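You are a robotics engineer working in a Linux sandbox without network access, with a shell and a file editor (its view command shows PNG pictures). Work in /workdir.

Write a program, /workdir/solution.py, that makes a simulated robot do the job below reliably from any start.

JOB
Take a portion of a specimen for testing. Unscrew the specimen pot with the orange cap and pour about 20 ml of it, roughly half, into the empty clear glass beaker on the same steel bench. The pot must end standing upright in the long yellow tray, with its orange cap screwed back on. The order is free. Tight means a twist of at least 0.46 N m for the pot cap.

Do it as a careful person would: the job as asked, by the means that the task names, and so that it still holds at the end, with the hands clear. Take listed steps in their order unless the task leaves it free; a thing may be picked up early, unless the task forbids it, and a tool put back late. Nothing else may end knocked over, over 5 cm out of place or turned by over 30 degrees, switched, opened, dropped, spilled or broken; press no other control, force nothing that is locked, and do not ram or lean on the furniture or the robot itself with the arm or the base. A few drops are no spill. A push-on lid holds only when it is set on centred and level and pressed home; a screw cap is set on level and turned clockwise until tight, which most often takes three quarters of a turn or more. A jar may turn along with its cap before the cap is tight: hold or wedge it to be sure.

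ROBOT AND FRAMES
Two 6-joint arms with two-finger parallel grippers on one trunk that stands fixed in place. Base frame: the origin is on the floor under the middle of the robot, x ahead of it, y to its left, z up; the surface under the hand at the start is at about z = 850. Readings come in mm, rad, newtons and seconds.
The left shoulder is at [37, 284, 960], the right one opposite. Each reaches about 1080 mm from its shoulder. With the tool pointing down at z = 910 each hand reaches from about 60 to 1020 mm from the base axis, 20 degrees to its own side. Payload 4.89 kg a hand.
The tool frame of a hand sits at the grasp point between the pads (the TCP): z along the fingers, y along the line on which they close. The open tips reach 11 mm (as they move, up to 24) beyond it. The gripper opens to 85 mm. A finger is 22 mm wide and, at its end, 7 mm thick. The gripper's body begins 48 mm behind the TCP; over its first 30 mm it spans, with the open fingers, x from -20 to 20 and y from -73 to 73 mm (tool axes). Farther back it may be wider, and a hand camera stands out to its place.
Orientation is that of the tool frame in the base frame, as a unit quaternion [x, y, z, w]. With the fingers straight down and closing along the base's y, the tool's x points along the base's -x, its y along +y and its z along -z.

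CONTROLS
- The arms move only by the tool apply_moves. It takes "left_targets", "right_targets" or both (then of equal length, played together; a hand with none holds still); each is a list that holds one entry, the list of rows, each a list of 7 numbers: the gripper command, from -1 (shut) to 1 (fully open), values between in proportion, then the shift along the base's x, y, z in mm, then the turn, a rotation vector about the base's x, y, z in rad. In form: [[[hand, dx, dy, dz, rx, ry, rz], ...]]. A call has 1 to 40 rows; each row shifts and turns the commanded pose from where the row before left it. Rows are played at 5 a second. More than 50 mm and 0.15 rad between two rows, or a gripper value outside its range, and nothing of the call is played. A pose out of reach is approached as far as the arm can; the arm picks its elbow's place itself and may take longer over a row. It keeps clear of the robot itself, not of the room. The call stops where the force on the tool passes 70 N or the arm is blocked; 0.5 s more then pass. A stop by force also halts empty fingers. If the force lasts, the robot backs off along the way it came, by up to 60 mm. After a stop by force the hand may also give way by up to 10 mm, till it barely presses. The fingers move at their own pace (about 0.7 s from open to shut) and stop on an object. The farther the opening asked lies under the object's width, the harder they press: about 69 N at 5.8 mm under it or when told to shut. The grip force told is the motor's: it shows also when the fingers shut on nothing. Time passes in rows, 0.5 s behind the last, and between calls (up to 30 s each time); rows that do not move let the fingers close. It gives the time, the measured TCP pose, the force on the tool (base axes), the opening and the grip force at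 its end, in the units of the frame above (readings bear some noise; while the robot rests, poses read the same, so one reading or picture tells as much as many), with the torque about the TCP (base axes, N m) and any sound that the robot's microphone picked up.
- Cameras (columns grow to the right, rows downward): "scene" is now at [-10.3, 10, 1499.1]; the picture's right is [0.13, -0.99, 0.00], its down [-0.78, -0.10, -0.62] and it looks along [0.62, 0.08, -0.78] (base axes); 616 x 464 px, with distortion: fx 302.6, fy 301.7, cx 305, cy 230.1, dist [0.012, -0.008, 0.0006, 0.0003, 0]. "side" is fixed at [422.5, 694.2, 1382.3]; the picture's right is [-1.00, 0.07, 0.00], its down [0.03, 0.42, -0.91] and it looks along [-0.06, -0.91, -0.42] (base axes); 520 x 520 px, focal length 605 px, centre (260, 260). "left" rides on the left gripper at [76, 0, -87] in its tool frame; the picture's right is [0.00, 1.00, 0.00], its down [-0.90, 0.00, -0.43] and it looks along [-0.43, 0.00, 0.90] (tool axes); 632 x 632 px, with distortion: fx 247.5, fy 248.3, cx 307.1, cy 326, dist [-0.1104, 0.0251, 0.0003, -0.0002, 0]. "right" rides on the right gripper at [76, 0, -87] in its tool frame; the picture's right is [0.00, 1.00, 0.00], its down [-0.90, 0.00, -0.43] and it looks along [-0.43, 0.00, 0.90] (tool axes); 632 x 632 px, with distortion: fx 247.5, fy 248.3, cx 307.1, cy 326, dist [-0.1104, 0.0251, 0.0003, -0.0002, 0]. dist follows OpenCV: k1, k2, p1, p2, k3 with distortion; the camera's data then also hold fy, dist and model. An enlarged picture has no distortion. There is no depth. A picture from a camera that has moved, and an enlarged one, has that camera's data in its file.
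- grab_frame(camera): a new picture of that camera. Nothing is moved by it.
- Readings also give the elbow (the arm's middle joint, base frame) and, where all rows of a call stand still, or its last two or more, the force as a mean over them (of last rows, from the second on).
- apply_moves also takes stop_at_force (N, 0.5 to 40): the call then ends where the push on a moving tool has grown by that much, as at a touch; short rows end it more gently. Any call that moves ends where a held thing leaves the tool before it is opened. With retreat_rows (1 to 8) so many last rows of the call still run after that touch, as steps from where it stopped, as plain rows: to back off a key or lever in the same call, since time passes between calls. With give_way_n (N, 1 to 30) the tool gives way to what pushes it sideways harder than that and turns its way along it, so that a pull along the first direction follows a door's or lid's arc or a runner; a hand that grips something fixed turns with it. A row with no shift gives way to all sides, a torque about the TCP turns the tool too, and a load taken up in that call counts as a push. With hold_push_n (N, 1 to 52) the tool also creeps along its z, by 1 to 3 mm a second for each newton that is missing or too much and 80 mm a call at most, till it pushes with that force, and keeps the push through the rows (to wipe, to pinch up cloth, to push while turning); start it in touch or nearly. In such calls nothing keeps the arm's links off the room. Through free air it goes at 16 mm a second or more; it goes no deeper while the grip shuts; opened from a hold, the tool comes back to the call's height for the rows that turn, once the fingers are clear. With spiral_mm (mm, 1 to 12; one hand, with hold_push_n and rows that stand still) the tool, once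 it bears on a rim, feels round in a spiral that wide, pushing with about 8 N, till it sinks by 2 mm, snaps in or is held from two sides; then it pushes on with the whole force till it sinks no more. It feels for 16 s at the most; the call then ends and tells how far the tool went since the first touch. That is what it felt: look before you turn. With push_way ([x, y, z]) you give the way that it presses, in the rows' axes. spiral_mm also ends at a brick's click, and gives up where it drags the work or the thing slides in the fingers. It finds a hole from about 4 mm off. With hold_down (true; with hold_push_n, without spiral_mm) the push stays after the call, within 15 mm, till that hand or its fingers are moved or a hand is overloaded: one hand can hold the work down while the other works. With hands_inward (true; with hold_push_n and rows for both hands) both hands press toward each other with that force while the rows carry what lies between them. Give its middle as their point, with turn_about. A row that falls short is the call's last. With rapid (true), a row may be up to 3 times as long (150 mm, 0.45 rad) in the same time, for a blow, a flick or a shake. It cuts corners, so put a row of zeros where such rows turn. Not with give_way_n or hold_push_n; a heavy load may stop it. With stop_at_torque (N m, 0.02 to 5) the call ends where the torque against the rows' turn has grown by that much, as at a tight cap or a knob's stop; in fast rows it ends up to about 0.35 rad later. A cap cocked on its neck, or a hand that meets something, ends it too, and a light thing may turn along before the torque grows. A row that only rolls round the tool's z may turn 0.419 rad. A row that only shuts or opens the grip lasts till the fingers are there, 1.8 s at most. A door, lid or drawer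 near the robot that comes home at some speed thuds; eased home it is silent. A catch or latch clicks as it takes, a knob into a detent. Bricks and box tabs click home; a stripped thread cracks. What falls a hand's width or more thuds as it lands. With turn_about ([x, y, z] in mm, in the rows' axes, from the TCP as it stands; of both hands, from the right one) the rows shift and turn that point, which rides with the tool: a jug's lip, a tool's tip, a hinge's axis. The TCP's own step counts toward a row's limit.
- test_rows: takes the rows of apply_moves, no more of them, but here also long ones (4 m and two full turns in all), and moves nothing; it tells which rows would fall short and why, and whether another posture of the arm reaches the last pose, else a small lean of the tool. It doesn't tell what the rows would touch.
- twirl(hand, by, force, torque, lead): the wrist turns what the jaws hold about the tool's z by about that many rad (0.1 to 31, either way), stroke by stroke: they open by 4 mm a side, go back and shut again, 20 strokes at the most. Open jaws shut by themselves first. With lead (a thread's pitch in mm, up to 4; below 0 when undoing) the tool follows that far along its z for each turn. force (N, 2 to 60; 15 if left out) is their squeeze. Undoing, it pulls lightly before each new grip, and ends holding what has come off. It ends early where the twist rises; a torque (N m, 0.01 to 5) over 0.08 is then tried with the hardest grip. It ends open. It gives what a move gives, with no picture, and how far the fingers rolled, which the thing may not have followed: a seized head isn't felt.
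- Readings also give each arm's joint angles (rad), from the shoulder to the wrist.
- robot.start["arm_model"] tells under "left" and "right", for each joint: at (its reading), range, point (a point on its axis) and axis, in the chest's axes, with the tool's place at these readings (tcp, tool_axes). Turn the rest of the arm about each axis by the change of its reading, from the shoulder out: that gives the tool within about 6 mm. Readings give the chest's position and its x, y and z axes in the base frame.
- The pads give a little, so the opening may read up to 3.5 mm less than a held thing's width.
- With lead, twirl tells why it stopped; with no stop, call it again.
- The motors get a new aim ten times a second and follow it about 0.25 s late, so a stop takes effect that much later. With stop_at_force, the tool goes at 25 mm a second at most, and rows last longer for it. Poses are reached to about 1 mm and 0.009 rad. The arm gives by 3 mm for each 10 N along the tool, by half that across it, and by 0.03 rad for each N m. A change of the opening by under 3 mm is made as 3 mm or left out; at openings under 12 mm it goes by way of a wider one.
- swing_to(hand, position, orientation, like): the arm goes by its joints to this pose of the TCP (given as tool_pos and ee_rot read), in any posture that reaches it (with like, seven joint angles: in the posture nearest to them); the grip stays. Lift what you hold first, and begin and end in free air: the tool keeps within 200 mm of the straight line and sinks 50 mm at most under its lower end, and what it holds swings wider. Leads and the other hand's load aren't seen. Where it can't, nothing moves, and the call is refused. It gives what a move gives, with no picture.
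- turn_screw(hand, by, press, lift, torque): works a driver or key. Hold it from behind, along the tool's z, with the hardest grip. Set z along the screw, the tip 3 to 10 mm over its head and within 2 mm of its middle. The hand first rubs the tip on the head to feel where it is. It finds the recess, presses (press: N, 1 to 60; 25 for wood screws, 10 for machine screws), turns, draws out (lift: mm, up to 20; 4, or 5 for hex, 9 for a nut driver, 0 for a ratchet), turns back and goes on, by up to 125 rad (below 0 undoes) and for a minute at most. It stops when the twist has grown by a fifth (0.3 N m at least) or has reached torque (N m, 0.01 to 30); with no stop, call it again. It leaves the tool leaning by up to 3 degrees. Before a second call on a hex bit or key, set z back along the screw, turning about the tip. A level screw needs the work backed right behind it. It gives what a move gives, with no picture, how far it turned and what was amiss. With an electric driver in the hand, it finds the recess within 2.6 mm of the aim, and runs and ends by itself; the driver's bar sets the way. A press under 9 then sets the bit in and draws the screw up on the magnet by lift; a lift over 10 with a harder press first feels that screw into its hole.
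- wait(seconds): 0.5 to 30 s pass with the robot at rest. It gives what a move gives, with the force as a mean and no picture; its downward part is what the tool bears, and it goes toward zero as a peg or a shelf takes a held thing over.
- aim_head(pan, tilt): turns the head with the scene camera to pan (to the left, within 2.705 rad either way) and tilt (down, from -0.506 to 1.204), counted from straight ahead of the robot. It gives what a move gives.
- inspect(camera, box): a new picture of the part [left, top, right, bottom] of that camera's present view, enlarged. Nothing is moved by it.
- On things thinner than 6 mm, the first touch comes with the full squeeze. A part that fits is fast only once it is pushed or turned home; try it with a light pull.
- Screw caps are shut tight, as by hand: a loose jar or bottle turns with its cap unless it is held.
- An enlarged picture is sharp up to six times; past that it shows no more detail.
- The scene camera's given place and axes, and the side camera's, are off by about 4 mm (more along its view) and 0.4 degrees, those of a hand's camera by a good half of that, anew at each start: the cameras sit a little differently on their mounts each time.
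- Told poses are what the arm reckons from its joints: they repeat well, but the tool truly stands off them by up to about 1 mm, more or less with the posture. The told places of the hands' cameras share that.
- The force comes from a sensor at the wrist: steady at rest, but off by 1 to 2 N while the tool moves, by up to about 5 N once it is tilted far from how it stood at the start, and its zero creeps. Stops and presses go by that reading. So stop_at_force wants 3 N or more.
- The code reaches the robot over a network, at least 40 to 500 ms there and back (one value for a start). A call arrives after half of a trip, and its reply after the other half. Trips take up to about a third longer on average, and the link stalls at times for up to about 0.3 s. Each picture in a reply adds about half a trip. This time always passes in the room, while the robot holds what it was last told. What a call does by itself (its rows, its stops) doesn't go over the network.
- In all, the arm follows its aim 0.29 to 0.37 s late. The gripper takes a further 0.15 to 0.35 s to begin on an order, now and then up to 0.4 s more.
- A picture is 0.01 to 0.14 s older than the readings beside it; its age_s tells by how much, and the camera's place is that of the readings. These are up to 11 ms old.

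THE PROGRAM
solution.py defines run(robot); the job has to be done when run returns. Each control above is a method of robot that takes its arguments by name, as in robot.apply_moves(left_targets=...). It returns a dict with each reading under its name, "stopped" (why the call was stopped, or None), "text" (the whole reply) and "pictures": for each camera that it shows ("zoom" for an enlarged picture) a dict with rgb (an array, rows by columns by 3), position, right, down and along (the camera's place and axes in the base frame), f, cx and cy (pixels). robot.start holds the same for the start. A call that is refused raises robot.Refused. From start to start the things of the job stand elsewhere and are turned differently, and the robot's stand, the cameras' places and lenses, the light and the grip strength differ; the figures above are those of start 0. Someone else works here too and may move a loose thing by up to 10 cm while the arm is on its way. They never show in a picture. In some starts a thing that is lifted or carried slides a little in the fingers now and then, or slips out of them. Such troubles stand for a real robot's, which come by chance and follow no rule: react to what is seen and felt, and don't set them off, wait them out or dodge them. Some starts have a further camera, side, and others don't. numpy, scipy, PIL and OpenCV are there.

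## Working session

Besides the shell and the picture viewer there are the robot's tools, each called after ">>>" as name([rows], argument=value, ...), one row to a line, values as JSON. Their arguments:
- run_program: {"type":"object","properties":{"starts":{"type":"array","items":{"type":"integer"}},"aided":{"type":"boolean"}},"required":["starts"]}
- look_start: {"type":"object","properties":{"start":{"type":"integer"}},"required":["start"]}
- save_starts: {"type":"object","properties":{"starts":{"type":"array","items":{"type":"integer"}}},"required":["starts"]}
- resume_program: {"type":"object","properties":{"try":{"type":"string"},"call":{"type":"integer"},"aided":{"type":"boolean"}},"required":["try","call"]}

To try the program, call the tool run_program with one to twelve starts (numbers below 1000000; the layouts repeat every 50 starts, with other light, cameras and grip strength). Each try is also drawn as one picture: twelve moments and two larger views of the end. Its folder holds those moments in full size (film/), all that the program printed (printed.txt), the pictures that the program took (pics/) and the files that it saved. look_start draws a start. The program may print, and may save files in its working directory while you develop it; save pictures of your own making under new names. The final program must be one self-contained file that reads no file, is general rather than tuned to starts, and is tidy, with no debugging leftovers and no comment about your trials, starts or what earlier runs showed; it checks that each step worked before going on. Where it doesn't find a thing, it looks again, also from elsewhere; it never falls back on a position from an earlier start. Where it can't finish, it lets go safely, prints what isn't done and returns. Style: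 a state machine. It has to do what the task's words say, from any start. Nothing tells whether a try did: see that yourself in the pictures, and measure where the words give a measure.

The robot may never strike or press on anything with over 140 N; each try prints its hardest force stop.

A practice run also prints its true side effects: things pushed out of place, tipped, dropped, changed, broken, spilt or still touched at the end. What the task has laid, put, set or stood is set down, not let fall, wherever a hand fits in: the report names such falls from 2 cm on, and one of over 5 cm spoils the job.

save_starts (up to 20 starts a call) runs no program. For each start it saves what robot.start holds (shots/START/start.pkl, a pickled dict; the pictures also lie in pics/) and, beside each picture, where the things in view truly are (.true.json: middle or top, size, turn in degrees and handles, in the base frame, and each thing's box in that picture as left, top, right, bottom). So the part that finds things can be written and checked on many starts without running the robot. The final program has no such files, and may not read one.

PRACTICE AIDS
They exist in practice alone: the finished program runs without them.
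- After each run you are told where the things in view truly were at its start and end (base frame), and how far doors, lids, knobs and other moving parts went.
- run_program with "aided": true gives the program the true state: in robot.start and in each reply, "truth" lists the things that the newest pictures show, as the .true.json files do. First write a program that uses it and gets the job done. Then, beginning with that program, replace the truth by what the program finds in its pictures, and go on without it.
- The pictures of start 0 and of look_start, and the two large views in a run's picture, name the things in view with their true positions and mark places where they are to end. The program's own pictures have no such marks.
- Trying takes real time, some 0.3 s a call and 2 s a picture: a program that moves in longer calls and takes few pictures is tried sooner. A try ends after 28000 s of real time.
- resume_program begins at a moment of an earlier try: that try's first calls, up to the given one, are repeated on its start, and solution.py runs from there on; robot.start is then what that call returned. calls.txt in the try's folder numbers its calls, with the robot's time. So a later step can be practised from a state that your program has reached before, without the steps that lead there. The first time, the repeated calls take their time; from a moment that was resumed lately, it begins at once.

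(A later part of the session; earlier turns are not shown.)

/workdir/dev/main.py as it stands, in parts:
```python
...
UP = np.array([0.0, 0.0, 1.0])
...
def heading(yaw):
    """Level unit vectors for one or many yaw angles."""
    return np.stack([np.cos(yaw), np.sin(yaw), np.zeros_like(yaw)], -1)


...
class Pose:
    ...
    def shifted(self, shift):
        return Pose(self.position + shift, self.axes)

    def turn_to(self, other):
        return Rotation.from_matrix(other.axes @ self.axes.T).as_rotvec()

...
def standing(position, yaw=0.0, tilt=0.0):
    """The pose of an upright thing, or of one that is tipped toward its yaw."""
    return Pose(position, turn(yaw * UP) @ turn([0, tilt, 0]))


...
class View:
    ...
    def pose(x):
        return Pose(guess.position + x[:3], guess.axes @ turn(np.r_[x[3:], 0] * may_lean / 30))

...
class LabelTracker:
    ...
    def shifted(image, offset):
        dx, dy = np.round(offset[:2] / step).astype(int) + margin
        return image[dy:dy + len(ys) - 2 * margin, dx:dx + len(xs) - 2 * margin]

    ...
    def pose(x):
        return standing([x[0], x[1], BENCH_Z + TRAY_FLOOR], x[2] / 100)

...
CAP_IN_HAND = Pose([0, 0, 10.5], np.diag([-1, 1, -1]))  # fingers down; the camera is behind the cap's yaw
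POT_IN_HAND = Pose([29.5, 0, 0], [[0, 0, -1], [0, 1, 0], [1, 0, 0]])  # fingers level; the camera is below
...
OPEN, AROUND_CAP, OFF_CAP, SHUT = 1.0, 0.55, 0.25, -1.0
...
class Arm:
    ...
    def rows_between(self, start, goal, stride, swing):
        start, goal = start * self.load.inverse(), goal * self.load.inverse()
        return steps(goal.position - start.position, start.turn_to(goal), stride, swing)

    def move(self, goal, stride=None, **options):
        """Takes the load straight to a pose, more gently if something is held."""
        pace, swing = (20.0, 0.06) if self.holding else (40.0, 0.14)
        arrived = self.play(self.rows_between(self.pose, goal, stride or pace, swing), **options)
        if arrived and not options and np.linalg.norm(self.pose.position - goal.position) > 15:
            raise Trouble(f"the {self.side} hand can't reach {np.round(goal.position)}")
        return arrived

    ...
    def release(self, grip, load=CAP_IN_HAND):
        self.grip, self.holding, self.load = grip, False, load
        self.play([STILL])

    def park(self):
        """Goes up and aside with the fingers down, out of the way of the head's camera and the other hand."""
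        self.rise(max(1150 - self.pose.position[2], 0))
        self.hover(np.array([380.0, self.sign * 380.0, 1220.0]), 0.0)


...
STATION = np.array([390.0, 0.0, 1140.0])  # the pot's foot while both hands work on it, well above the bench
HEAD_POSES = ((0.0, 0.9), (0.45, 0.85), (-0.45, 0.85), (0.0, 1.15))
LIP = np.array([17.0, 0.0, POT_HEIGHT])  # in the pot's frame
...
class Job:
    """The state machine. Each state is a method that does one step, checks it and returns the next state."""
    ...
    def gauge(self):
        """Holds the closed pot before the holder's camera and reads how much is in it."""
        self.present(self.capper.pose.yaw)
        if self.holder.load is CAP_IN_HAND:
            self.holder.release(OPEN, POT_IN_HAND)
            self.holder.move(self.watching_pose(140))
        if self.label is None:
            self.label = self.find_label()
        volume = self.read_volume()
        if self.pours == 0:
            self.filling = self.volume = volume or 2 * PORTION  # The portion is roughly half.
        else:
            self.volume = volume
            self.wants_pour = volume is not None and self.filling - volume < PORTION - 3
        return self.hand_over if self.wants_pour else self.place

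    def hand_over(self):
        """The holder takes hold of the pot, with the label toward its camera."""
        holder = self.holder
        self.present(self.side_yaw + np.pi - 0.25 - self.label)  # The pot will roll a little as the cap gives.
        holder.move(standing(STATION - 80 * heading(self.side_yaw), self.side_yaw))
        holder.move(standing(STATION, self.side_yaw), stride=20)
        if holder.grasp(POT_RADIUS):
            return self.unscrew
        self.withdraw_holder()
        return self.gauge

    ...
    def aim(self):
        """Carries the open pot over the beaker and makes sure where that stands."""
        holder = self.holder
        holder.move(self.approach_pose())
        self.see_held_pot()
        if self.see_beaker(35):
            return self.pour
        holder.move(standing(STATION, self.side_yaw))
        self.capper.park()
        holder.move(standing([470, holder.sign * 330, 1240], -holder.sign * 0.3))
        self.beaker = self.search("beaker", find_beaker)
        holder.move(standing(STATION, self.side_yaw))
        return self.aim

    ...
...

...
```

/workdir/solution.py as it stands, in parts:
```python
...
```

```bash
        """Once a light pull shows that the cap is fast, the holder leaves the pot to the capper."""
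        if self.pull_cap():
            return self.seat_cap
        self.label = self.side_yaw + np.pi - self.capper.pose.yaw
        self.withdraw_holder()
        return self.gauge if self.pours and not self.ways_out else self.place

    def place(self):
        """Stands the pot in the middle of the tray."""
        self.retire_holder()
        self.sight_tray()
        if not self.set_down(self.tray.position + CAP_MIDDLE * UP):
            return self.place
        return self.verify

    def verify(self):
        """Looks whether the pot stands upright in the tray."""
        self.sight_tray()
        self.sight_cap(self.capper)
        along, across, height = self.tray.inverse().point(self.cap)
        self.in_tray = abs(along) < TRAY_LENGTH / 2 and abs(across) < TRAY_WIDTH / 3 and abs(height - CAP_MIDDLE) < 8
        return self.finish if self.in_tray else self.pick

    def finish(self):
        """Takes the empty hands clear."""
        if not self.holder.holding:
            self.retire_holder()
        if not self.capper.holding:
            self.capper.park()
        return None

    # ------------------------------------------------------------ states for when things go wrong

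    def recover(self):
        """Goes back for what has left the fingers: the cap on the held pot, or the closed pot on the bench."""
        capper = self.capper
        if capper.holding:
            raise Trouble("the open pot has slipped out of the hand")
        capper.release(AROUND_CAP)
        if self.holder.holding:
            self.level_holder()
            capper.hover(self.holder.pose.point((CAP_MIDDLE + 35) * UP))
            return self.unscrew
        capper.rise(max(self.cap[2] + 105 - capper.pose.position[2], 0))
        self.retire_holder()
        return self.pick

    def way_out(self):
        """The next safe step after a trouble, or None. Each is tried once."""
        holder, capper = self.holder.holding, self.capper.holding
        self.wants_pour = False
        for state, fitting in ((self.seat_cap, holder and capper and self.cap_off),
                               (self.take_back, holder and capper and not self.cap_off),
                               (self.lay_cap_aside, capper and self.cap_off),
                               (self.take_open_pot, holder and not capper),
                               (self.place, capper and not holder),
                               (self.put_back, capper and not holder),
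                               (self.finish, True)):
            if fitting and state not in self.ways_out:
                self.ways_out.append(state)
                return state
        return None

    def lay_cap_aside(self):
        """Lays a cap that can't be screwed on next to where the pot stood."""
        if self.holder.holding:
            self.capper.rise(40)
            self.holder.move(standing(STATION - 220 * heading(self.side_yaw) + 80 * UP, self.side_yaw))
        self.set_down(self.home + [-60, 0, CAP_HALF_HEIGHT])
        self.capper.park()
        return self.way_out()

    def take_open_pot(self):
        """The capper takes the pot over by its neck, to stand it in the tray."""
        capper = self.capper
        capper.release(AROUND_CAP)
        capper.rise(40)
        self.level_holder()
        neck = self.holder.pose.point(CAP_MIDDLE * UP)
        capper.hover(neck + 60 * UP, self.side_yaw)
        capper.rise(-60, stride=10, stop_at_force=8)
        if not capper.grasp((POT_RADIUS + CAP_RADIUS) / 2):
            raise Trouble("the pot can't be taken over")
        self.withdraw_holder()
        return self.place

    def put_back(self):
        """Stands the pot where it stood at first."""
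        self.retire_holder()
        self.set_down(self.home + CAP_MIDDLE * UP)
        return self.finish

    def report(self):
        if not self.pours:
            print("Not done: the portion isn't poured.")
        elif self.volume is None:
            print("Poured, but the amount couldn't be checked.")
        else:
            poured = self.filling - self.volume
            verdict = "Poured" if abs(poured - PORTION) < 4 else "Not the wanted portion: poured"
            print(f"{verdict} {poured:.1f} of {self.filling:.1f} ml.")
        if not self.tight:
            print("Not done: the cap isn't screwed on tight.")
        if not self.in_tray:
            print("Not done: the pot isn't seen standing in the tray.")

    # ------------------------------------------------------------ looking

    def search(self, name, finder, rover=None):
        """Looks for a thing from one vantage after another. A rover is a hand that is free to look around."""
        def vantages():
            for pan, tilt in HEAD_POSES:
                self.robot.aim_head(pan=pan, tilt=tilt)
                yield lambda *part: View(photograph(self.robot, "scene", *part))
            if "side" in self.robot.start["pictures"]:
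                yield lambda *part: View(photograph(self.robot, "side", *part))
            for y in (200, 0, -200) if rover else ():
                rover.hover(np.array([500.0, rover.sign * y, 1250.0]), 0.0)
                yield rover.look

        for look in vantages():
            found = finder(look)
            if found is not None:
                return found
        raise Trouble(f"the {name} isn't to be seen")

    def search_cap(self):
        self.cap = self.search("pot", lambda look: find_cap(look(), BENCH_Z + CAP_MIDDLE), self.capper)

    def sight_cap(self, arm):
        """Brings an empty hand over the standing pot and measures where its cap is."""
        for _ in range(4):
            arm.rise(max(self.cap[2] + 105 - arm.pose.position[2], 0))
            arm.hover(self.cap + 170 * UP, 0.0)
            rough = find_cap(arm.look(), self.cap[2])
            cap = None if rough is None else fit_cap(arm.look(rough, 50), standing(rough))
            if cap is None:
                arm.park()
                self.search_cap()
                continue
            moved, self.cap = level_distance(cap.position, self.cap), cap.position
            if moved < 30:
                return
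        raise Trouble("the pot isn't seen standing")

    def sight_tray(self):
        """Brings the capper over the tray, with that across its picture, and measures where it lies."""
        capper = self.capper
        for _ in range(4):
            plane = capper.plane_yaw(self.tray.position)
            yaw = plane + wrap(self.tray.yaw + np.pi / 2 - plane, np.pi)
            capper.rise(max(BENCH_Z + 295 - capper.pose.position[2], 0))
            capper.hover(self.tray.position + 60 * heading(yaw) + 290 * UP, yaw)
            tray = find_tray(capper.look())
            if tray is None:
                capper.park()
                self.tray = self.search("tray", lambda look: find_tray(look()), capper)
                continue
            moved, self.tray = level_distance(tray.position, self.tray.position), tray
            if moved < 25:
                return
        raise Trouble("the tray isn't seen clearly")

    def see_beaker(self, spread):
        """Measures the beaker's place with the holder's camera. Tells whether it was about where expected."""
        rim, score = match_beaker(self.holder.look(self.beaker, 80), self.beaker, (spread, spread))
        found = score > 0.42 and np.abs(rim - self.beaker).max() < spread - 2
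        if found:
            self.beaker = rim
        return found

    def see_held_cap(self):
        capper = self.capper
        view = capper.look(capper.pose.position, 36)
        cap = locate_cap(view, capper.tool * Pose(capper.load.position, CAP_IN_HAND.axes), may_lean=True)
        if cap is not None:
            capper.load = capper.tool.inverse() * cap

    def see_held_pot(self):
        holder = self.holder
        for _ in range(3):
            view = holder.look(holder.tool.position, 40)
            pot = self.tracker.locate(view.in_frame(holder.tool))
            if pot is not None:
                holder.load = pot
                return
        if self.wants_pour:
            raise Trouble("the pot's place in the fingers can't be made out")

    def watch_pot(self, yaw):
        """The holder's view of the pot, held at the station with that yaw."""
        self.present(yaw)
        return self.holder.look(STATION + UP * POT_HEIGHT / 2, 52)

    def find_label(self):
        self.holder.move(self.watching_pose(80))
        for roll in (np.pi / 2, 0.0):
            yaws = self.capper.plane_yaw(STATION) + roll - np.array([0, np.pi])
            label = label_bearing([(self.watch_pot(yaw), self.capper.pose.yaw) for yaw in yaws], STATION)
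            if label is not None:
                return label
        raise Trouble("the pot's label isn't to be seen")

    def read_volume(self):
        """Millilitres in the pot, once two looks past the label's edges agree; or None."""
        expected = self.filling - PORTION if self.pours else 2 * PORTION
        levels = []
        for side in (1, -1, 1, -1):
            eye = levels[-1] if levels else np.interp(expected, POT_VOLUMES, POT_SLICES)
            self.holder.move(self.watching_pose(80, eye))
            view = self.watch_pot(self.side_yaw + side * np.pi / 2 - self.label)
            level = liquid_level(view, STATION, self.capper.pose.yaw + self.label)
            if level is not None:
                agreeing = [earlier for earlier in levels if abs(earlier - level) < 1.5]
                if agreeing:
                    return np.interp(np.mean([level, *agreeing]), POT_SLICES, POT_VOLUMES)
                levels.append(level)
        return None

    # ------------------------------------------------------------ handling

    @property
    def side_yaw(self):
        """The way that the holder points at the station."""
        return -self.holder.sign * np.radians(58)

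    @property
    def ready_tilt(self):
        """A tilt safely short of overflowing."""
        return tilt_for(self.filling) - np.radians(12)

    def clear_yaw(self, place):
        """A yaw for the capper at which its open fingers stay clear of the beaker."""
        return bearing(place - self.beaker) if level_distance(place, self.beaker) < 150 else 0.0

    def watching_pose(self, distance, eye=50.0):
        """The holder's pose short of the station, with its camera that high on the pot."""
        height = min(eye, 50.0) + self.holder.mount.position[0] - POT_IN_HAND.position[0]
        return standing(STATION - distance * heading(self.side_yaw) + height * UP, self.side_yaw)

    def pouring_pose(self, tilt, rise=0.0):
        """The tilted pot's pose with its lip over the beaker, as low as the pot and the fingers allow."""
        yaw = self.holder.plane_yaw(self.beaker)
        pot = standing(self.beaker + LIP_BEYOND * heading(yaw), yaw, tilt) * standing(-LIP)
        wall = min(POT_HEIGHT * np.cos(tilt), (BEAKER_RADIUS + LIP_BEYOND) / np.tan(tilt))
        fingers = BEAKER_RIM_Z - (pot * self.holder.load.inverse()).point(FINGER_CORNER)[2]
        return pot.shifted((max(wall, fingers) + RIM_CLEARANCE + rise) * UP)

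    def approach_pose(self):
        return self.pouring_pose(min(np.radians(25), self.ready_tilt), 110)

    def arc(self, start, end, swing):
        tilts = np.linspace(start, end, int(abs(end - start) / swing) + 2)
        poses = [self.pouring_pose(tilt) for tilt in tilts]
        return [row for a, b in zip(poses, poses[1:]) for row in self.holder.rows_between(a, b, 40.0, 0.145)]

    def present(self, yaw):
        """The capper holds the pot upright at the station."""
        self.capper.hover(STATION + CAP_MIDDLE * UP, yaw)
        self.see_held_cap()
        self.capper.move(standing(STATION + CAP_MIDDLE * UP, self.capper.pose.yaw))

    def level_holder(self):
        """The holder holds the pot upright at the station, however it has slid in the fingers."""
        station = standing(STATION, self.side_yaw)
        if level_distance(self.holder.pose.position, STATION) > 30:
            self.holder.rise(max(1080 - self.holder.pose.position[2], 0))
        for _ in range(4):
            self.holder.move(station)
            self.see_held_pot()
            pot = self.holder.pose
            if np.linalg.norm(pot.position - STATION) < 1.5 and np.linalg.norm(pot.turn_to(station)) < 0.012:
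                return

    def regrip(self, roll):
        """Lets go of the cap on the held pot, rolls the wrist and takes the cap again, centred."""
        capper = self.capper
        capper.release(OFF_CAP)
        capper.spin(roll - capper.roll)
        guess = standing(self.holder.pose.point(CAP_MIDDLE * UP))
        cap = locate_cap(capper.look(guess.position, 40), guess)
        if cap is None or np.linalg.norm(cap.position - guess.position) > 15:
            raise Trouble("the cap isn't seen on the pot")
        capper.move(standing(cap.position, capper.pose.yaw), stride=10)
        if not capper.grasp(CAP_RADIUS):
            raise Slipped

    def pull_cap(self):
        """Pulls lightly on the cap. Tells whether it came off."""
        seat = self.capper.pose
        self.cap_off = self.capper.rise(20, stride=4, stop_at_force=8)
        if self.cap_off:
            self.tight = False
        else:
            self.capper.move(seat)
        return self.cap_off

    def withdraw_holder(self):
        holder = self.holder
        holder.release(OPEN, POT_IN_HAND)
        holder.move(holder.pose.shifted(-80 * heading(self.side_yaw)), stride=20)

    def retire_holder(self):
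        holder = self.holder
        if holder.load is not CAP_IN_HAND:
            holder.move(self.watching_pose(140))
            holder.load = CAP_IN_HAND
            holder.move(standing([380, holder.sign * 380, 1220]))

    def set_down(self, goal):
        """Lowers what the capper holds till it touches. Lets go only if that is at the goal's height."""
        capper = self.capper
        capper.hover(goal + 230 * UP, self.clear_yaw(goal))
        self.see_held_cap()
        capper.move(standing(goal + 50 * UP, capper.pose.yaw))
        touched = not capper.rise(-58, stride=5, stop_at_force=4)
        landed = touched and abs(capper.pose.position[2] - goal[2]) < 7
        if landed:
            self.cap = capper.pose.position
            capper.release(AROUND_CAP)
        capper.rise(110, stride=20)
        return landed


def run(robot):
    Job(robot).run()
EOF
cat > dev/shim.py <<'EOF'


# ======== dev shim ========
import builtins, traceback, functools
LOG = open('log.txt', 'w')
np.set_printoptions(precision=1, suppress=True, linewidth=200)
class D: t = 0; truth = None; n = 0; job = None; seen = {}
def log(*a): builtins.print('%6.1f #%d' % (D.t, D.n), *a, file=LOG, flush=True)
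def fmt(o):
    if isinstance(o, Pose): return '%s y%.0f t%.1f' % (o.position, np.degrees(o.yaw), np.degrees(np.arccos(min(1, o.axes[2, 2]))))
    if isinstance(o, tuple): return ' '.join(fmt(x) for x in o)
    if isinstance(o, (float, np.floating)): return '%.2f' % o
    return getattr(o, '__name__', None) or str(o)
def tru():
    s = ''
    for t in D.truth or []:
        if t['name'] in ('specimen pot', 'pot cap') and (t['centre'][1] < 200 or t['centre'][2] > 940):
            s += ' |%s%s y%d t%d' % (t['name'][:3], [int(v) for v in t['centre']], t['yaw'], t['tilt'])
    return s
class Proxy:
    def __init__(s, r): s.r = r; s.start = r.start; s.Refused = r.Refused
    def __getattr__(s, name):
        def f(**k):
            o = getattr(s.r, name)(**k); D.n += 1
            D.t = o.get('time', D.t)
            if 'truth' in o:
                D.truth = o['truth']
                for t in o['truth']:
                    if t['name'] in ('lab beaker', 'drip tray'):
                        c = np.array(t.get('centre', t.get('top')))
                        if np.linalg.norm(D.seen.get(t['name'], c + 9) - c) > 3: log('  TRUE', t['name'], c, t['yaw']); D.seen[t['name']] = c
            ex = [l for l in o['text'].split('\n') if 'sound' in l or 'hear' in l]
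            if o['stopped'] or ex: log('  stop', (o['stopped'] or '')[:90], ex)
            return o
        return f
def traced(f, extra=None):
    @functools.wraps(f)
    def g(*a, **k):
        o = f(*a, **k); log(' ', f.__name__, '->', fmt(o), extra(*a) if extra else ''); return o
    return g
for _n in ('match_beaker', 'find_tray', 'label_bearing', 'liquid_level', 'locate_cap'):
    globals()[_n] = traced(globals()[_n], (lambda *a: tru()) if _n == 'locate_cap' else None)
_fit = fit_cap
def fit_cap(*a, **k):
    o = _fit(*a, **k)
    if o is None: log('  fit_cap None')
    return o
_ref = LabelTracker._refine
def _refine(s, v, st, step):
    o = _ref(s, v, st, step)
    if step < 0.5: log('  track', o[0], '%.2f' % o[1], tru())
    return o
LabelTracker._refine = _refine
Arm.grasp = traced(Arm.grasp, lambda s, r: '%s %.1f' % (s.side, s.opening))
Arm.spin = traced(Arm.spin, lambda s, *a: 'roll %.2f twist %.2f z %.1f' % (s.roll, s.twist, s.pose.position[2]))
def _st(j): return 'H %s C %s %s' % (fmt(j.holder.pose), fmt(j.capper.pose), tru())
for _n in 'survey calibrate pick gauge hand_over unscrew aim pour seat_cap tighten take_back place verify finish recover lay_cap_aside take_open_pot put_back'.split():
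    def _w(f):
        @functools.wraps(f)
        def g(j):
            log(f.__name__.upper(), _st(j))
            if f.__name__ == 'pick': log('  mounts', *[a.mount.position - a.told_mount.position for a in j.arms])
            inject(j, f.__name__)
            return f(j)
        return g
    setattr(Job, _n, _w(getattr(Job, _n)))
for _n in ('sight_cap',): setattr(Job, _n, traced(getattr(Job, _n), lambda j, a: j.cap))
def inject(j, state): pass
def print(*a): log('PRINT', *a); builtins.print(*a)
def run(robot):
    try: Job(Proxy(robot)).run()
    except Exception: log(traceback.format_exc()); raise
    log('END')
EOF
cat dev/main.py dev/shim.py > solution.py; python3 -c "
import solution as S,numpy as np
print(np.degrees(S.tilt_for(38)),np.degrees(S.tilt_for(18)),np.interp(48.6,S.POT_SLICES,S.POT_VOLUMES))"; rm -f log.txt
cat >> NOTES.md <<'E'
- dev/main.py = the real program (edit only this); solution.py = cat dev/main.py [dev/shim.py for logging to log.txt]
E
```

```text
52.54634929017794 72.33326364135043 37.896938065577416
```

>>> run_program(starts=[2,12], aided=true)

```text
start 2: the program ran to its end; ended at 154 s after 95 calls; force stops 0; side effects: none; picture: runs/013_start2/film.png
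truly, at the start (base frame, mm): specimen pot middle [495.0, 100.0, 884.0], turned 90.0 degrees; lab beaker middle [388.0, -204.0, 897.0], turned 95.0 degrees; drip tray top [605.0, 57.0, 854.0], turned 104.0 degrees; wire loop middle [631.0, -128.0, 960.0], turned 90.0 degrees; wire loop middle [631.0, -172.0, 960.0], turned 90.0 degrees; pot cap middle [475.0, 280.0, 915.0], turned 90.0 degrees; pot cap middle [495.0, 100.0, 915.0], turned 90.0 degrees; specimen pot middle [475.0, 280.0, 884.0], turned 90.0 degrees; loop stand middle [625.0, -150.0, 872.0], turned -90.0 degrees; tube cap middle [653.0, 416.0, 948.0], turned -66.0 degrees; incubator switch middle [700.0, -400.0, 1111.0], turned to 0.0 degrees (shut 0.0, open 90.0); tube cap middle [617.0, 452.0, 948.0], turned -99.0 degrees; tube cap middle [617.0, 488.0, 948.0], turned -110.0 degrees; petri dish lid middle [635.0, 265.0, 861.0], turned -65.0 degrees; tube cap middle [653.0, 488.0, 948.0], turned -77.0 degrees; sample tube middle [653.0, 416.0, 903.0], turned -66.0 degrees
truly, at the end (base frame, mm): specimen pot middle [495.0, 100.0, 884.0], turned 90.0 degrees; lab beaker middle [388.0, -204.0, 897.0], turned 95.0 degrees; drip tray top [605.0, 57.0, 854.0], turned 104.0 degrees; incubator switch middle [700.0, -400.0, 1111.0], turned to 0.0 degrees (shut 0.0, open 90.0); incubator door middle [642.0, -496.0, 981.0], turned to 0.0 degrees (shut 0.0, open 110.0); pot cap middle [495.0, 100.0, 915.0], turned 90.0 degrees; pot cap middle [475.0, 280.0, 915.0], turned 90.0 degrees; wire loop middle [631.0, -172.0, 960.0], turned 90.0 degrees; specimen pot middle [475.0, 280.0, 884.0], turned 90.0 degrees
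truly, parts that move: incubator switch turns from 0 (shut) to 90 (open) degrees: 0 at the start, 0 to 0 on the way, 0 at the end; incubator door turns from 0 (shut) to 110 (open) degrees: 0 at the start, 0 to 0 on the way, 0 at the end; steriliser switch turns from 0 (shut) to 90 (open) degrees: 0 at the start, 0 to 0 on the way, 0 at the end; block heater switch turns from 0 (shut) to 90 (open) degrees: 0 at the start, 0 to 0 on the way, 0 at the end
Trouble: the left hand can't reach [ 316.  119. 1238.]
Trouble: the left hand can't reach [ 380.  380. 1220.]
Not done: the portion isn't poured.
Not done: the pot isn't seen standing in the tray.

start 12: the program ran to its end; ended at 129 s after 95 calls; force stops 0; side effects: none; picture: runs/013_start12/film.png
truly, at the start (base frame, mm): specimen pot middle [445.0, 100.0, 884.0], turned 90.0 degrees; lab beaker middle [362.0, -269.0, 897.0], turned -67.0 degrees; drip tray top [580.0, 40.0, 854.0], turned 90.0 degrees; pot cap middle [445.0, 100.0, 915.0], turned 90.0 degrees; pot cap middle [425.0, 280.0, 915.0], turned 90.0 degrees; wire loop middle [581.0, -128.0, 960.0], turned 90.0 degrees; wire loop middle [581.0, -172.0, 960.0], turned 90.0 degrees; petri dish lid middle [585.0, 265.0, 861.0], turned -65.0 degrees; specimen pot middle [425.0, 280.0, 884.0], turned 90.0 degrees; tube cap middle [603.0, 416.0, 948.0], turned -66.0 degrees; chocolate agar dish middle [585.0, 265.0, 857.0], turned -65.0 degrees; block heater switch middle [722.0, 286.0, 911.0], turned to 0.0 degrees (shut 0.0, open 90.0); incubator switch middle [650.0, -400.0, 1111.0], turned to -0.0 degrees (shut 0.0, open 90.0); yellow drip tray middle [580.0, 38.0, 871.0], turned 90.0 degrees; tube cap middle [567.0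, 452.0, 948.0], turned -99.0 degrees; sample tube middle [603.0, 416.0, 903.0], turned -66.0 degrees
truly, at the end (base frame, mm): specimen pot middle [446.0, 100.0, 884.0], turned 90.0 degrees; lab beaker middle [362.0, -269.0, 897.0], turned -67.0 degrees; drip tray top [580.0, 40.0, 854.0], turned 90.0 degrees; incubator switch middle [650.0, -400.0, 1111.0], turned to -0.0 degrees (shut 0.0, open 90.0); incubator door middle [592.0, -496.0, 981.0], turned to 0.0 degrees (shut 0.0, open 110.0); pot cap middle [446.0, 100.0, 915.0], turned 90.0 degrees; pot cap middle [425.0, 280.0, 915.0], turned 90.0 degrees; wire loop middle [581.0, -172.0, 960.0], turned 90.0 degrees; specimen pot middle [425.0, 280.0, 884.0], turned 90.0 degrees; wire loop middle [581.0, -128.0, 960.0], turned 90.0 degrees
truly, parts that move: block heater switch turns from 0 (shut) to 90 (open) degrees: 0 at the start, 0 to 0 on the way, 0 at the end; incubator switch turns from 0 (shut) to 90 (open) degrees: -0 at the start, -0 to -0 on the way, -0 at the end; incubator door turns from 0 (shut) to 110 (open) degrees: 0 at the start, 0 to 0 on the way, 0 at the end; steriliser switch turns from 0 (shut) to 90 (open) degrees: 0 at the start, 0 to 0 on the way, 0 at the end
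Trouble: the left hand can't reach [ 316.  119. 1235.]
Trouble: the left hand can't reach [ 380.  380. 1220.]
Not done: the portion isn't poured.
Not done: the pot isn't seen standing in the tray.
```

```bash
cd /workdir && cat runs/013_start12/log.txt | cut -c1-200; tail -32 runs/013_start12/calls.txt | cut -c1-200 | head -20
```

```text
   0.0 #0 SURVEY H [ 529.2  184.8 1169.9] y0 t0.0 C [ 455.7 -130.3 1218.5] y0 t0.1 
   1.7 #1   TRUE lab beaker [ 362. -269.  897.] -67.0
   1.7 #1   TRUE drip tray [580.  40. 854.] 90.0
  12.6 #10   find_tray -> [587.2  49.5 854. ] y89 t0.0 
  14.3 #13   match_beaker -> [ 366. -261.  945.] 0.70 
  14.3 #15   match_beaker -> [639.  15. 945.] 0.28 
  14.3 #17   match_beaker -> [577. 431. 945.] 0.32 
  14.3 #17 CALIBRATE H [ 380.9  380.3 1220.3] y0 t0.0 C [ 379.9 -380.  1220.6] y0 t0.1  |spe[445, 100, 884] y90 t0
  21.6 #23   sight_cap -> None [443.5 100.1 917.8]
  27.2 #27   locate_cap -> [445.   97.9 917.7] y0 t0.0  |spe[445, 100, 884] y90 t0 |pot[445, 100, 915] y90 t0
  33.1 #31   locate_cap -> [444.  100.5 918. ] y0 t0.0  |spe[445, 100, 884] y90 t0 |pot[445, 100, 915] y90 t0
  38.9 #35   locate_cap -> [446.5 100.2 917.3] y0 t0.0  |spe[445, 100, 884] y90 t0 |pot[445, 100, 915] y90 t0
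  47.2 #38 CALIBRATE H [ 380.1  379.6 1219.8] y-0 t0.3 C [ 379.9 -380.  1220.6] y0 t0.1  |spe[445, 100, 884] y90 t0
  53.0 #44   sight_cap -> None [442.3 102.7 917.4]
  60.2 #48   locate_cap -> [447.  100.1 916.4] y0 t0.0  |spe[445, 100, 884] y90 t0 |pot[445, 100, 915] y90 t0
  66.0 #52   locate_cap -> [442.8 100.  917.1] y0 t0.0  |spe[445, 100, 884] y90 t0 |pot[445, 100, 915] y90 t0
  72.0 #56   locate_cap -> [444.7 104.2 917.2] y0 t0.0  |spe[445, 100, 884] y90 t0 |pot[445, 100, 915] y90 t0
  72.0 #56 PICK H [ 380.1  379.6 1219.8] y-0 t0.3 C [441.9 103.  982.2] y-73 t0.4  |spe[445, 100, 884] y90 t0 |pot[445, 100, 915] y90 t0
  72.0 #56   mounts [-1.5 -0.3  3.2] [-2.6 -0.4  2.4]
  78.1 #62   sight_cap -> None [445.  101.9 914.4]
  91.0 #73   grasp -> True right 41.5
  95.4 #75 GAUGE H [ 380.1  379.6 1219.8] y-0 t0.3 C [ 444.4  101.3 1154.2] y0 t0.3  |spe[445, 101, 1124] y90 t0 |pot[445, 101, 1154] y90 t0
  98.8 #79   locate_cap -> [ 390.3    0.6 1204.3] y0 t0.3  |spe[390, 0, 1174] y90 t1 |pot[390, 0, 1204] y90 t1
 105.2 #82 PRINT Trouble: the left hand can't reach [ 316.  119. 1235.]
 105.2 #82 PLACE H [ 317.3  146.7 1231.6] y-54 t9.2 C [ 390.4    0.3 1204.1] y0 t0.2  |spe[390, -1, 1174] y90 t0 |pot[390, -1, 1205] y90 t0
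 108.5 #84 PRINT Trouble: the left hand can't reach [ 380.  380. 1220.]
 108.5 #84 PUT_BACK H [ 325.7  123.  1261.9] y-26 t85.9 C [ 390.4    0.3 1204.1] y0 t0.2  |spe[390, -1, 1174] y90 t0 |pot[390, -1, 1205] y90 t0
 111.8 #88   locate_cap -> [ 444.1  100.7 1145.6] y-0 t0.4  |spe[444, 100, 1115] y90 t1 |pot[444, 100, 1146] y90 t1
 118.8 #90   stop stopped in row 12 (right hand): the force on the tool changed by as much as was asked; the []
 122.4 #92 FINISH H [ 325.7  123.  1261.9] y-26 t85.9 C [ 445.6  100.5 1024.1] y-0 t0.2  |spe[446, 100, 884] y90 t0 |pot[446, 100, 915] y90 t0
 128.7 #95 PRINT Not done: the portion isn't poured.
 128.7 #95 PRINT Not done: the pot isn't seen standing in the tray.
 128.7 #95 END
64 82.2 s apply_moves
65 83.3 s apply_moves
66 84.6 s apply_moves
67 84.9 s grab_frame
68 85.3 s inspect
69 87.4 s apply_moves
70 87.7 s grab_frame
71 88.1 s inspect
72 89.3 s apply_moves
73 91.0 s apply_moves
74 92.3 s apply_moves
75 95.4 s apply_moves
76 97.5 s apply_moves
77 98.8 s apply_moves
78 99.0 s grab_frame
79 99.4 s inspect
80 100.7 s apply_moves
81 101.8 s apply_moves
82 105.2 s apply_moves
83 107.2 s apply_moves
```

View /workdir/runs/013_start12/film.png

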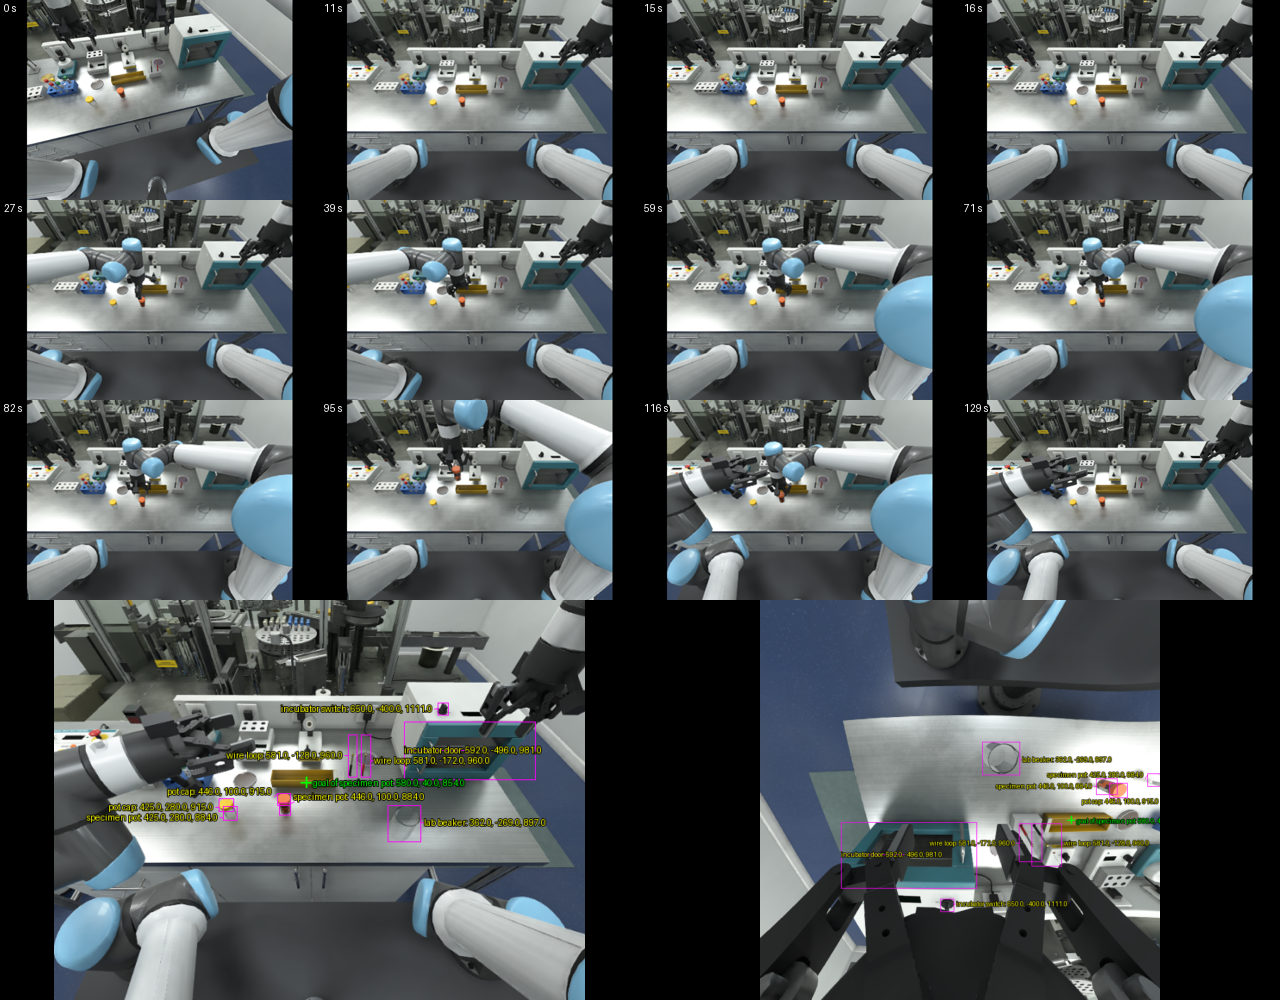

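```bash
cd /workdir && cat > dev/x1.py <<'EOF'
def run(robot):
    L=open('log.txt','w')
    np.set_printoptions(precision=2,suppress=True)
    j=Job(robot); a=j.holder
    for x in j.arms: x.park()
    def test(name,*goals):
        rows=[]; p=a.pose
        for g in goals: rows+=a.rows_between(p,g,400,0.5); p=g
        o=robot.test_rows(left_targets=[[[1.0,*r.tolist()] for r in rows]])
        print(name,'::',o['text'][:420].replace('\n',' '),file=L,flush=True)
    def go(name,g):
        try: a.move(g); s='ok'
        except Trouble as e: s='SHORT'
        o=robot.wait(seconds=0.5)
        print(name,s,a.pose.position-g.position,np.degrees(a.pose.turn_to(g)),o['left_joint angles'],o['time'],file=L,flush=True)
    a.release(OPEN,POT_IN_HAND)
    test('140',j.watching_pose(140))
    u=heading(j.side_yaw)
    go('via',standing([480,250,1235],-0.5))
    go('w80',j.watching_pose(80)); go('w100',j.watching_pose(100)); go('w120',j.watching_pose(120)); go('w140',j.watching_pose(140))
    go('w80',j.watching_pose(80)); go('s80',standing(STATION-80*u,j.side_yaw)); go('s',standing(STATION,j.side_yaw))
    go('aside',standing([470,330,1240],-0.3)); go('s',standing(STATION,j.side_yaw))
    go('aside2',standing([520,380,1240],-0.3)); go('w80',j.watching_pose(80))
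    go('via2',standing([420,200,1235],j.side_yaw)); go('via',standing([480,250,1235],-0.5))
    a.load=CAP_IN_HAND; go('park',standing([380,380,1220])); go('park2',standing([440,380,1220]))
    a.load=POT_IN_HAND; go('via3',standing([440,300,1235],-0.6)); go('w80',j.watching_pose(80))
EOF
cat dev/main.py dev/x1.py > solution.py
```

```text
(no output)
```

>>> run_program(starts=[12], aided=true)

```text
start 12: the program ran to its end; ended at 73 s after 44 calls; force stops 0; side effects: none; picture: runs/014_start12/film.png
truly, at the start (base frame, mm): specimen pot middle [445.0, 100.0, 884.0], turned 90.0 degrees; lab beaker middle [362.0, -269.0, 897.0], turned -67.0 degrees; drip tray top [580.0, 40.0, 854.0], turned 90.0 degrees; pot cap middle [445.0, 100.0, 915.0], turned 90.0 degrees; pot cap middle [425.0, 280.0, 915.0], turned 90.0 degrees; wire loop middle [581.0, -128.0, 960.0], turned 90.0 degrees; wire loop middle [581.0, -172.0, 960.0], turned 90.0 degrees; petri dish lid middle [585.0, 265.0, 861.0], turned -65.0 degrees; specimen pot middle [425.0, 280.0, 884.0], turned 90.0 degrees; tube cap middle [603.0, 416.0, 948.0], turned -66.0 degrees; chocolate agar dish middle [585.0, 265.0, 857.0], turned -65.0 degrees; block heater switch middle [722.0, 286.0, 911.0], turned to 0.0 degrees (shut 0.0, open 90.0); incubator switch middle [650.0, -400.0, 1111.0], turned to -0.0 degrees (shut 0.0, open 90.0); yellow drip tray middle [580.0, 38.0, 871.0], turned 90.0 degrees; tube cap middle [567.0, 452.0, 948.0], turned -99.0 degrees; sample tube middle [603.0, 416.0, 903.0], turned -66.0 degrees
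truly, at the end (base frame, mm): specimen pot middle [445.0, 100.0, 884.0], turned 90.0 degrees; lab beaker middle [362.0, -269.0, 897.0], turned -67.0 degrees; drip tray top [580.0, 40.0, 854.0], turned 90.0 degrees; incubator switch middle [650.0, -400.0, 1111.0], turned to -0.0 degrees (shut 0.0, open 90.0); incubator door middle [592.0, -496.0, 981.0], turned to 0.0 degrees (shut 0.0, open 110.0); pot cap middle [445.0, 100.0, 915.0], turned 90.0 degrees; wire loop middle [581.0, -172.0, 960.0], turned 90.0 degrees; pot cap middle [425.0, 280.0, 915.0], turned 90.0 degrees; wire loop middle [581.0, -128.0, 960.0], turned 90.0 degrees; specimen pot middle [425.0, 280.0, 884.0], turned 90.0 degrees
truly, parts that move: block heater switch turns from 0 (shut) to 90 (open) degrees: 0 at the start, 0 to 0 on the way, 0 at the end; incubator switch turns from 0 (shut) to 90 (open) degrees: -0 at the start, -0 to -0 on the way, -0 at the end; incubator door turns from 0 (shut) to 110 (open) degrees: 0 at the start, 0 to 0 on the way, 0 at the end; steriliser switch turns from 0 (shut) to 90 (open) degrees: 0 at the start, 0 to 0 on the way, 0 at the end
```

```bash
cd /workdir && cat runs/014_start12/log.txt
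```

```text
140 :: left hand would fall short: row 4 (row 4: the arm can't take that pose from this posture; short by 21.0 mm and 0.14 rad; another posture of the arm reaches the last pose)
via ok [-0.31 -0.33  0.4 ] [-0.14 -0.22 -0.24] [-0.417, -0.445, 0.0, 2.487, 3.604, 0.654, -0.007] 15.7
w80 ok [-0.04  0.28 -0.4 ] [-0.04 -0.07 -0.2 ] [0.075, -0.433, 0.0, 2.482, 3.616, 0.635, 0.0] 19.1
w100 ok [ 0.39 -0.1   0.3 ] [0.  0.  0.2] [-0.03, -0.515, 0.0, 2.519, 3.576, 0.524, 0.002] 21.6
w120 ok [ 0.31  0.08 -0.1 ] [0.11 0.03 0.31] [-0.161, -0.623, 0.0, 2.559, 3.51, 0.401, 0.003] 23.9
w140 ok [-0.13 -0.76 -0.1 ] [ 0.07 -0.04 -0.23] [-0.349, -0.754, 0.0, 2.595, 3.419, 0.213, 0.007] 26.2
w80 ok [-0.02  0.31 -0.3 ] [-0.11 -0.03 -0.05] [0.075, -0.433, 0.0, 2.482, 3.62, 0.634, -0.002] 28.8
s80 ok [-0.95 -0.13  0.9 ] [-0.03  0.11 -0.05] [0.08, -0.169, 0.0, 2.648, 4.049, 0.639, -0.002] 31.5
s ok [ 0.8 -0.1 -0.2] [0.   0.   0.06] [0.342, 0.068, 0.0, 2.433, 4.074, 0.902, -0.002] 34.3
aside ok [ 0.08  0.38 -0.6 ] [ 0.24 -0.04 -0.02] [-0.737, -0.62, 0.0, 2.55, 3.503, 0.536, 0.005] 38.6
s ok [0.22 0.33 0.1 ] [-0.25  0.05 -0.27] [0.346, 0.063, 0.0, 2.436, 4.063, 0.908, -0.007] 42.8
aside2 ok [-0.16 -0.01  0.2 ] [0.01 0.08 0.39] [-0.757, -0.374, 0.0, 2.442, 3.648, 0.51, 0.007] 47.1
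w80 ok [-0.01 -0.24  0.3 ] [ 0.18 -0.01 -0.34] [0.084, -0.429, 0.0, 2.48, 3.627, 0.648, 0.007] 51.2
via2 ok [ 0.43 -0.33  0.3 ] [-0.13  0.26  0.13] [-0.55, -0.386, 0.0, 2.459, 3.578, 0.007, -0.07] 54.1
via ok [-0.2  0.6 -0.1] [0.   0.   0.17] [-0.422, -0.44, 0.0, 2.489, 3.618, 0.649, 0.002] 57.1
park ok [-0.08 -0.62  0.6 ] [ 0.11  0.11 -0.34] [-0.305, -0.431, 0.0, 1.67, 1.241, 1.569, -0.3] 61.6
park2 ok [ 0.62 -0.18 -0.6 ] [-0.11 -0.46  0.34] [-0.251, -0.281, 0.0, 1.583, 1.295, 1.574, -0.257] 64.2
via3 ok [-2.25  2.23 -0.77] [-0.67 -2.42 -0.74] [-0.939, -0.934, 0.0, 2.538, 2.429, 0.059, -0.728] 69.0
w80 ok [-0.43  0.02  0.2 ] [ 0.07 -0.04 -0.23] [0.08, -0.433, 0.0, 2.482, 3.623, 0.642, 0.005] 72.6
```

```bash
cd /workdir && python3 - <<'E'
s=open('dev/main.py').read()
def rep(a,b,n=1):
    global s
    assert s.count(a)==n,(a,s.count(a)); s=s.replace(a,b)
rep("self.holder.move(self.watching_pose(140))\n        if self.label","self.holder.move(self.aside_pose())\n        if self.label")
rep("holder.move(standing([470, holder.sign * 330, 1240], -holder.sign * 0.3))","holder.move(self.aside_pose())")
rep("self.holder.move(standing(STATION - 220 * heading(self.side_yaw) + 80 * UP, self.side_yaw))","self.holder.move(self.aside_pose())")
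rep("            holder.move(self.watching_pose(140))\n            holder.load","            holder.move(self.aside_pose())\n            holder.load")
rep("self.watching_pose(80))","self.watching_pose())")
rep("self.watching_pose(80, eye)","self.watching_pose(eye)")
rep('''    def watching_pose(self, distance, eye=50.0):''','''    def aside_pose(self):
        """The level holder's pose out at its own side, from where it can turn its fingers down."""
        return standing([480, self.holder.sign * 290, 1240], -self.holder.sign * 0.4)

    def watching_pose(self, eye=50.0):''')
rep("STATION - distance * heading","STATION - STANDOFF * heading")
rep("STATION - 80 * heading","STATION - STANDOFF * heading")
rep("shifted(-80 * heading","shifted(-STANDOFF * heading")
rep("HEAD_POSES =","STANDOFF = 80.0  # how far short of the station the empty holder waits\nHEAD_POSES =")
open('dev/main.py','w').write(s)
E
cat dev/main.py dev/shim.py > solution.py
```

```text
(no output)
```

>>> run_program(starts=[4,12], aided=true)

```text
start 4: the program ran to its end; ended at 323 s after 275 calls; force stops 0; side effects: none; picture: runs/015_start4/film.png
truly, at the start (base frame, mm): specimen pot middle [445.0, 100.0, 884.0], turned 90.0 degrees; lab beaker middle [482.0, -10.0, 897.0], turned 78.0 degrees; drip tray top [579.0, 54.0, 854.0], turned 88.0 degrees; wire loop middle [581.0, -172.0, 960.0], turned 90.0 degrees; wire loop middle [581.0, -128.0, 960.0], turned 90.0 degrees; incubator switch middle [650.0, -400.0, 1111.0], turned to 0.0 degrees (shut 0.0, open 90.0); pot cap middle [425.0, 280.0, 915.0], turned 90.0 degrees; tube cap middle [567.0, 452.0, 948.0], turned -99.0 degrees; tube cap middle [603.0, 416.0, 948.0], turned -66.0 degrees; loop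 stand middle [575.0, -150.0, 872.0], turned -90.0 degrees; tube cap middle [567.0, 488.0, 948.0], turned -110.0 degrees; specimen pot middle [425.0, 280.0, 884.0], turned 90.0 degrees; tube cap middle [603.0, 488.0, 948.0], turned -77.0 degrees; sample tube middle [567.0, 452.0, 903.0], turned -99.0 degrees; sample tube middle [603.0, 416.0, 903.0], turned -66.0 degrees; tube cap middle [603.0, 524.0, 948.0], turned -88.0 degrees
truly, at the end (base frame, mm): specimen pot middle [580.0, 58.0, 888.0], turned 120.0 degrees; lab beaker middle [482.0, -10.0, 897.0], turned 78.0 degrees; drip tray top [579.0, 54.0, 854.0], turned 87.0 degrees; incubator switch middle [650.0, -400.0, 1111.0], turned to 0.0 degrees (shut 0.0, open 90.0); pot cap middle [425.0, 280.0, 915.0], turned 90.0 degrees; tube cap middle [567.0, 452.0, 948.0], turned -99.0 degrees; incubator door middle [592.0, -496.0, 981.0], turned to 0.0 degrees (shut 0.0, open 110.0); tube cap middle [567.0, 488.0, 948.0], turned -110.0 degrees; tube cap middle [603.0, 416.0, 948.0], turned -66.0 degrees; specimen pot middle [425.0, 280.0, 884.0], turned 90.0 degrees; tube cap middle [603.0, 488.0, 948.0], turned -77.0 degrees; tube cap middle [603.0, 524.0, 948.0], turned -88.0 degrees; sample tube middle [567.0, 452.0, 903.0], turned -99.0 degrees; sample tube middle [567.0, 488.0, 903.0], turned -110.0 degrees; sample tube middle [603.0, 416.0, 903.0], turned -66.0 degrees; wire loop middle [581.0, -172.0, 960.0], turned 90.0 degrees
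truly, parts that move: incubator switch turns from 0 (shut) to 90 (open) degrees: 0 at the start, 0 to 0 on the way, 0 at the end; incubator door turns from 0 (shut) to 110 (open) degrees: 0 at the start, 0 to 0 on the way, 0 at the end; steriliser switch turns from 0 (shut) to 90 (open) degrees: 0 at the start, 0 to 0 on the way, 0 at the end; block heater switch turns from 0 (shut) to 90 (open) degrees: 0 at the start, 0 to 0 on the way, 0 at the end
Trouble: the step 'aim' keeps failing
Not done: the portion isn't poured.

start 12: the program ran to its end; ended at 311 s after 224 calls; force stops 0; side effects: none; picture: runs/015_start12/film.png
truly, at the start (base frame, mm): specimen pot middle [445.0, 100.0, 884.0], turned 90.0 degrees; lab beaker middle [362.0, -269.0, 897.0], turned -67.0 degrees; drip tray top [580.0, 40.0, 854.0], turned 90.0 degrees; pot cap middle [445.0, 100.0, 915.0], turned 90.0 degrees; pot cap middle [425.0, 280.0, 915.0], turned 90.0 degrees; wire loop middle [581.0, -128.0, 960.0], turned 90.0 degrees; wire loop middle [581.0, -172.0, 960.0], turned 90.0 degrees; petri dish lid middle [585.0, 265.0, 861.0], turned -65.0 degrees; specimen pot middle [425.0, 280.0, 884.0], turned 90.0 degrees; tube cap middle [603.0, 416.0, 948.0], turned -66.0 degrees; chocolate agar dish middle [585.0, 265.0, 857.0], turned -65.0 degrees; block heater switch middle [722.0, 286.0, 911.0], turned to 0.0 degrees (shut 0.0, open 90.0); incubator switch middle [650.0, -400.0, 1111.0], turned to -0.0 degrees (shut 0.0, open 90.0); yellow drip tray middle [580.0, 38.0, 871.0], turned 90.0 degrees; tube cap middle [567.0, 452.0, 948.0], turned -99.0 degrees; sample tube middle [603.0, 416.0, 903.0], turned -66.0 degrees
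truly, at the end (base frame, mm): specimen pot middle [581.0, 46.0, 888.0], turned -100.0 degrees; lab beaker middle [362.0, -269.0, 897.0], turned -67.0 degrees; drip tray top [580.0, 40.0, 854.0], turned 90.0 degrees; incubator switch middle [650.0, -400.0, 1111.0], turned to -0.0 degrees (shut 0.0, open 90.0); pot cap middle [425.0, 280.0, 915.0], turned 90.0 degrees; tube cap middle [567.0, 452.0, 948.0], turned -99.0 degrees; incubator door middle [592.0, -496.0, 981.0], turned to 0.0 degrees (shut 0.0, open 110.0); tube cap middle [567.0, 488.0, 948.0], turned -110.0 degrees; tube cap middle [603.0, 416.0, 948.0], turned -66.0 degrees; specimen pot middle [425.0, 280.0, 884.0], turned 90.0 degrees; tube cap middle [603.0, 488.0, 948.0], turned -77.0 degrees; sample tube middle [567.0, 452.0, 903.0], turned -99.0 degrees; tube cap middle [603.0, 524.0, 948.0], turned -88.0 degrees; sample tube middle [567.0, 488.0, 903.0], turned -110.0 degrees; sample tube middle [603.0, 416.0, 903.0], turned -66.0 degrees; wire loop middle [581.0, -172.0, 960.0], turned 90.0 degrees
truly, parts that move: block heater switch turns from 0 (shut) to 90 (open) degrees: 0 at the start, 0 to 0 on the way, 0 at the end; incubator switch turns from 0 (shut) to 90 (open) degrees: -0 at the start, -0 to -0 on the way, -0 at the end; incubator door turns from 0 (shut) to 110 (open) degrees: 0 at the start, 0 to 0 on the way, 0 at the end; steriliser switch turns from 0 (shut) to 90 (open) degrees: 0 at the start, 0 to 0 on the way, 0 at the end
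Poured 20.0 of 38.1 ml.
```

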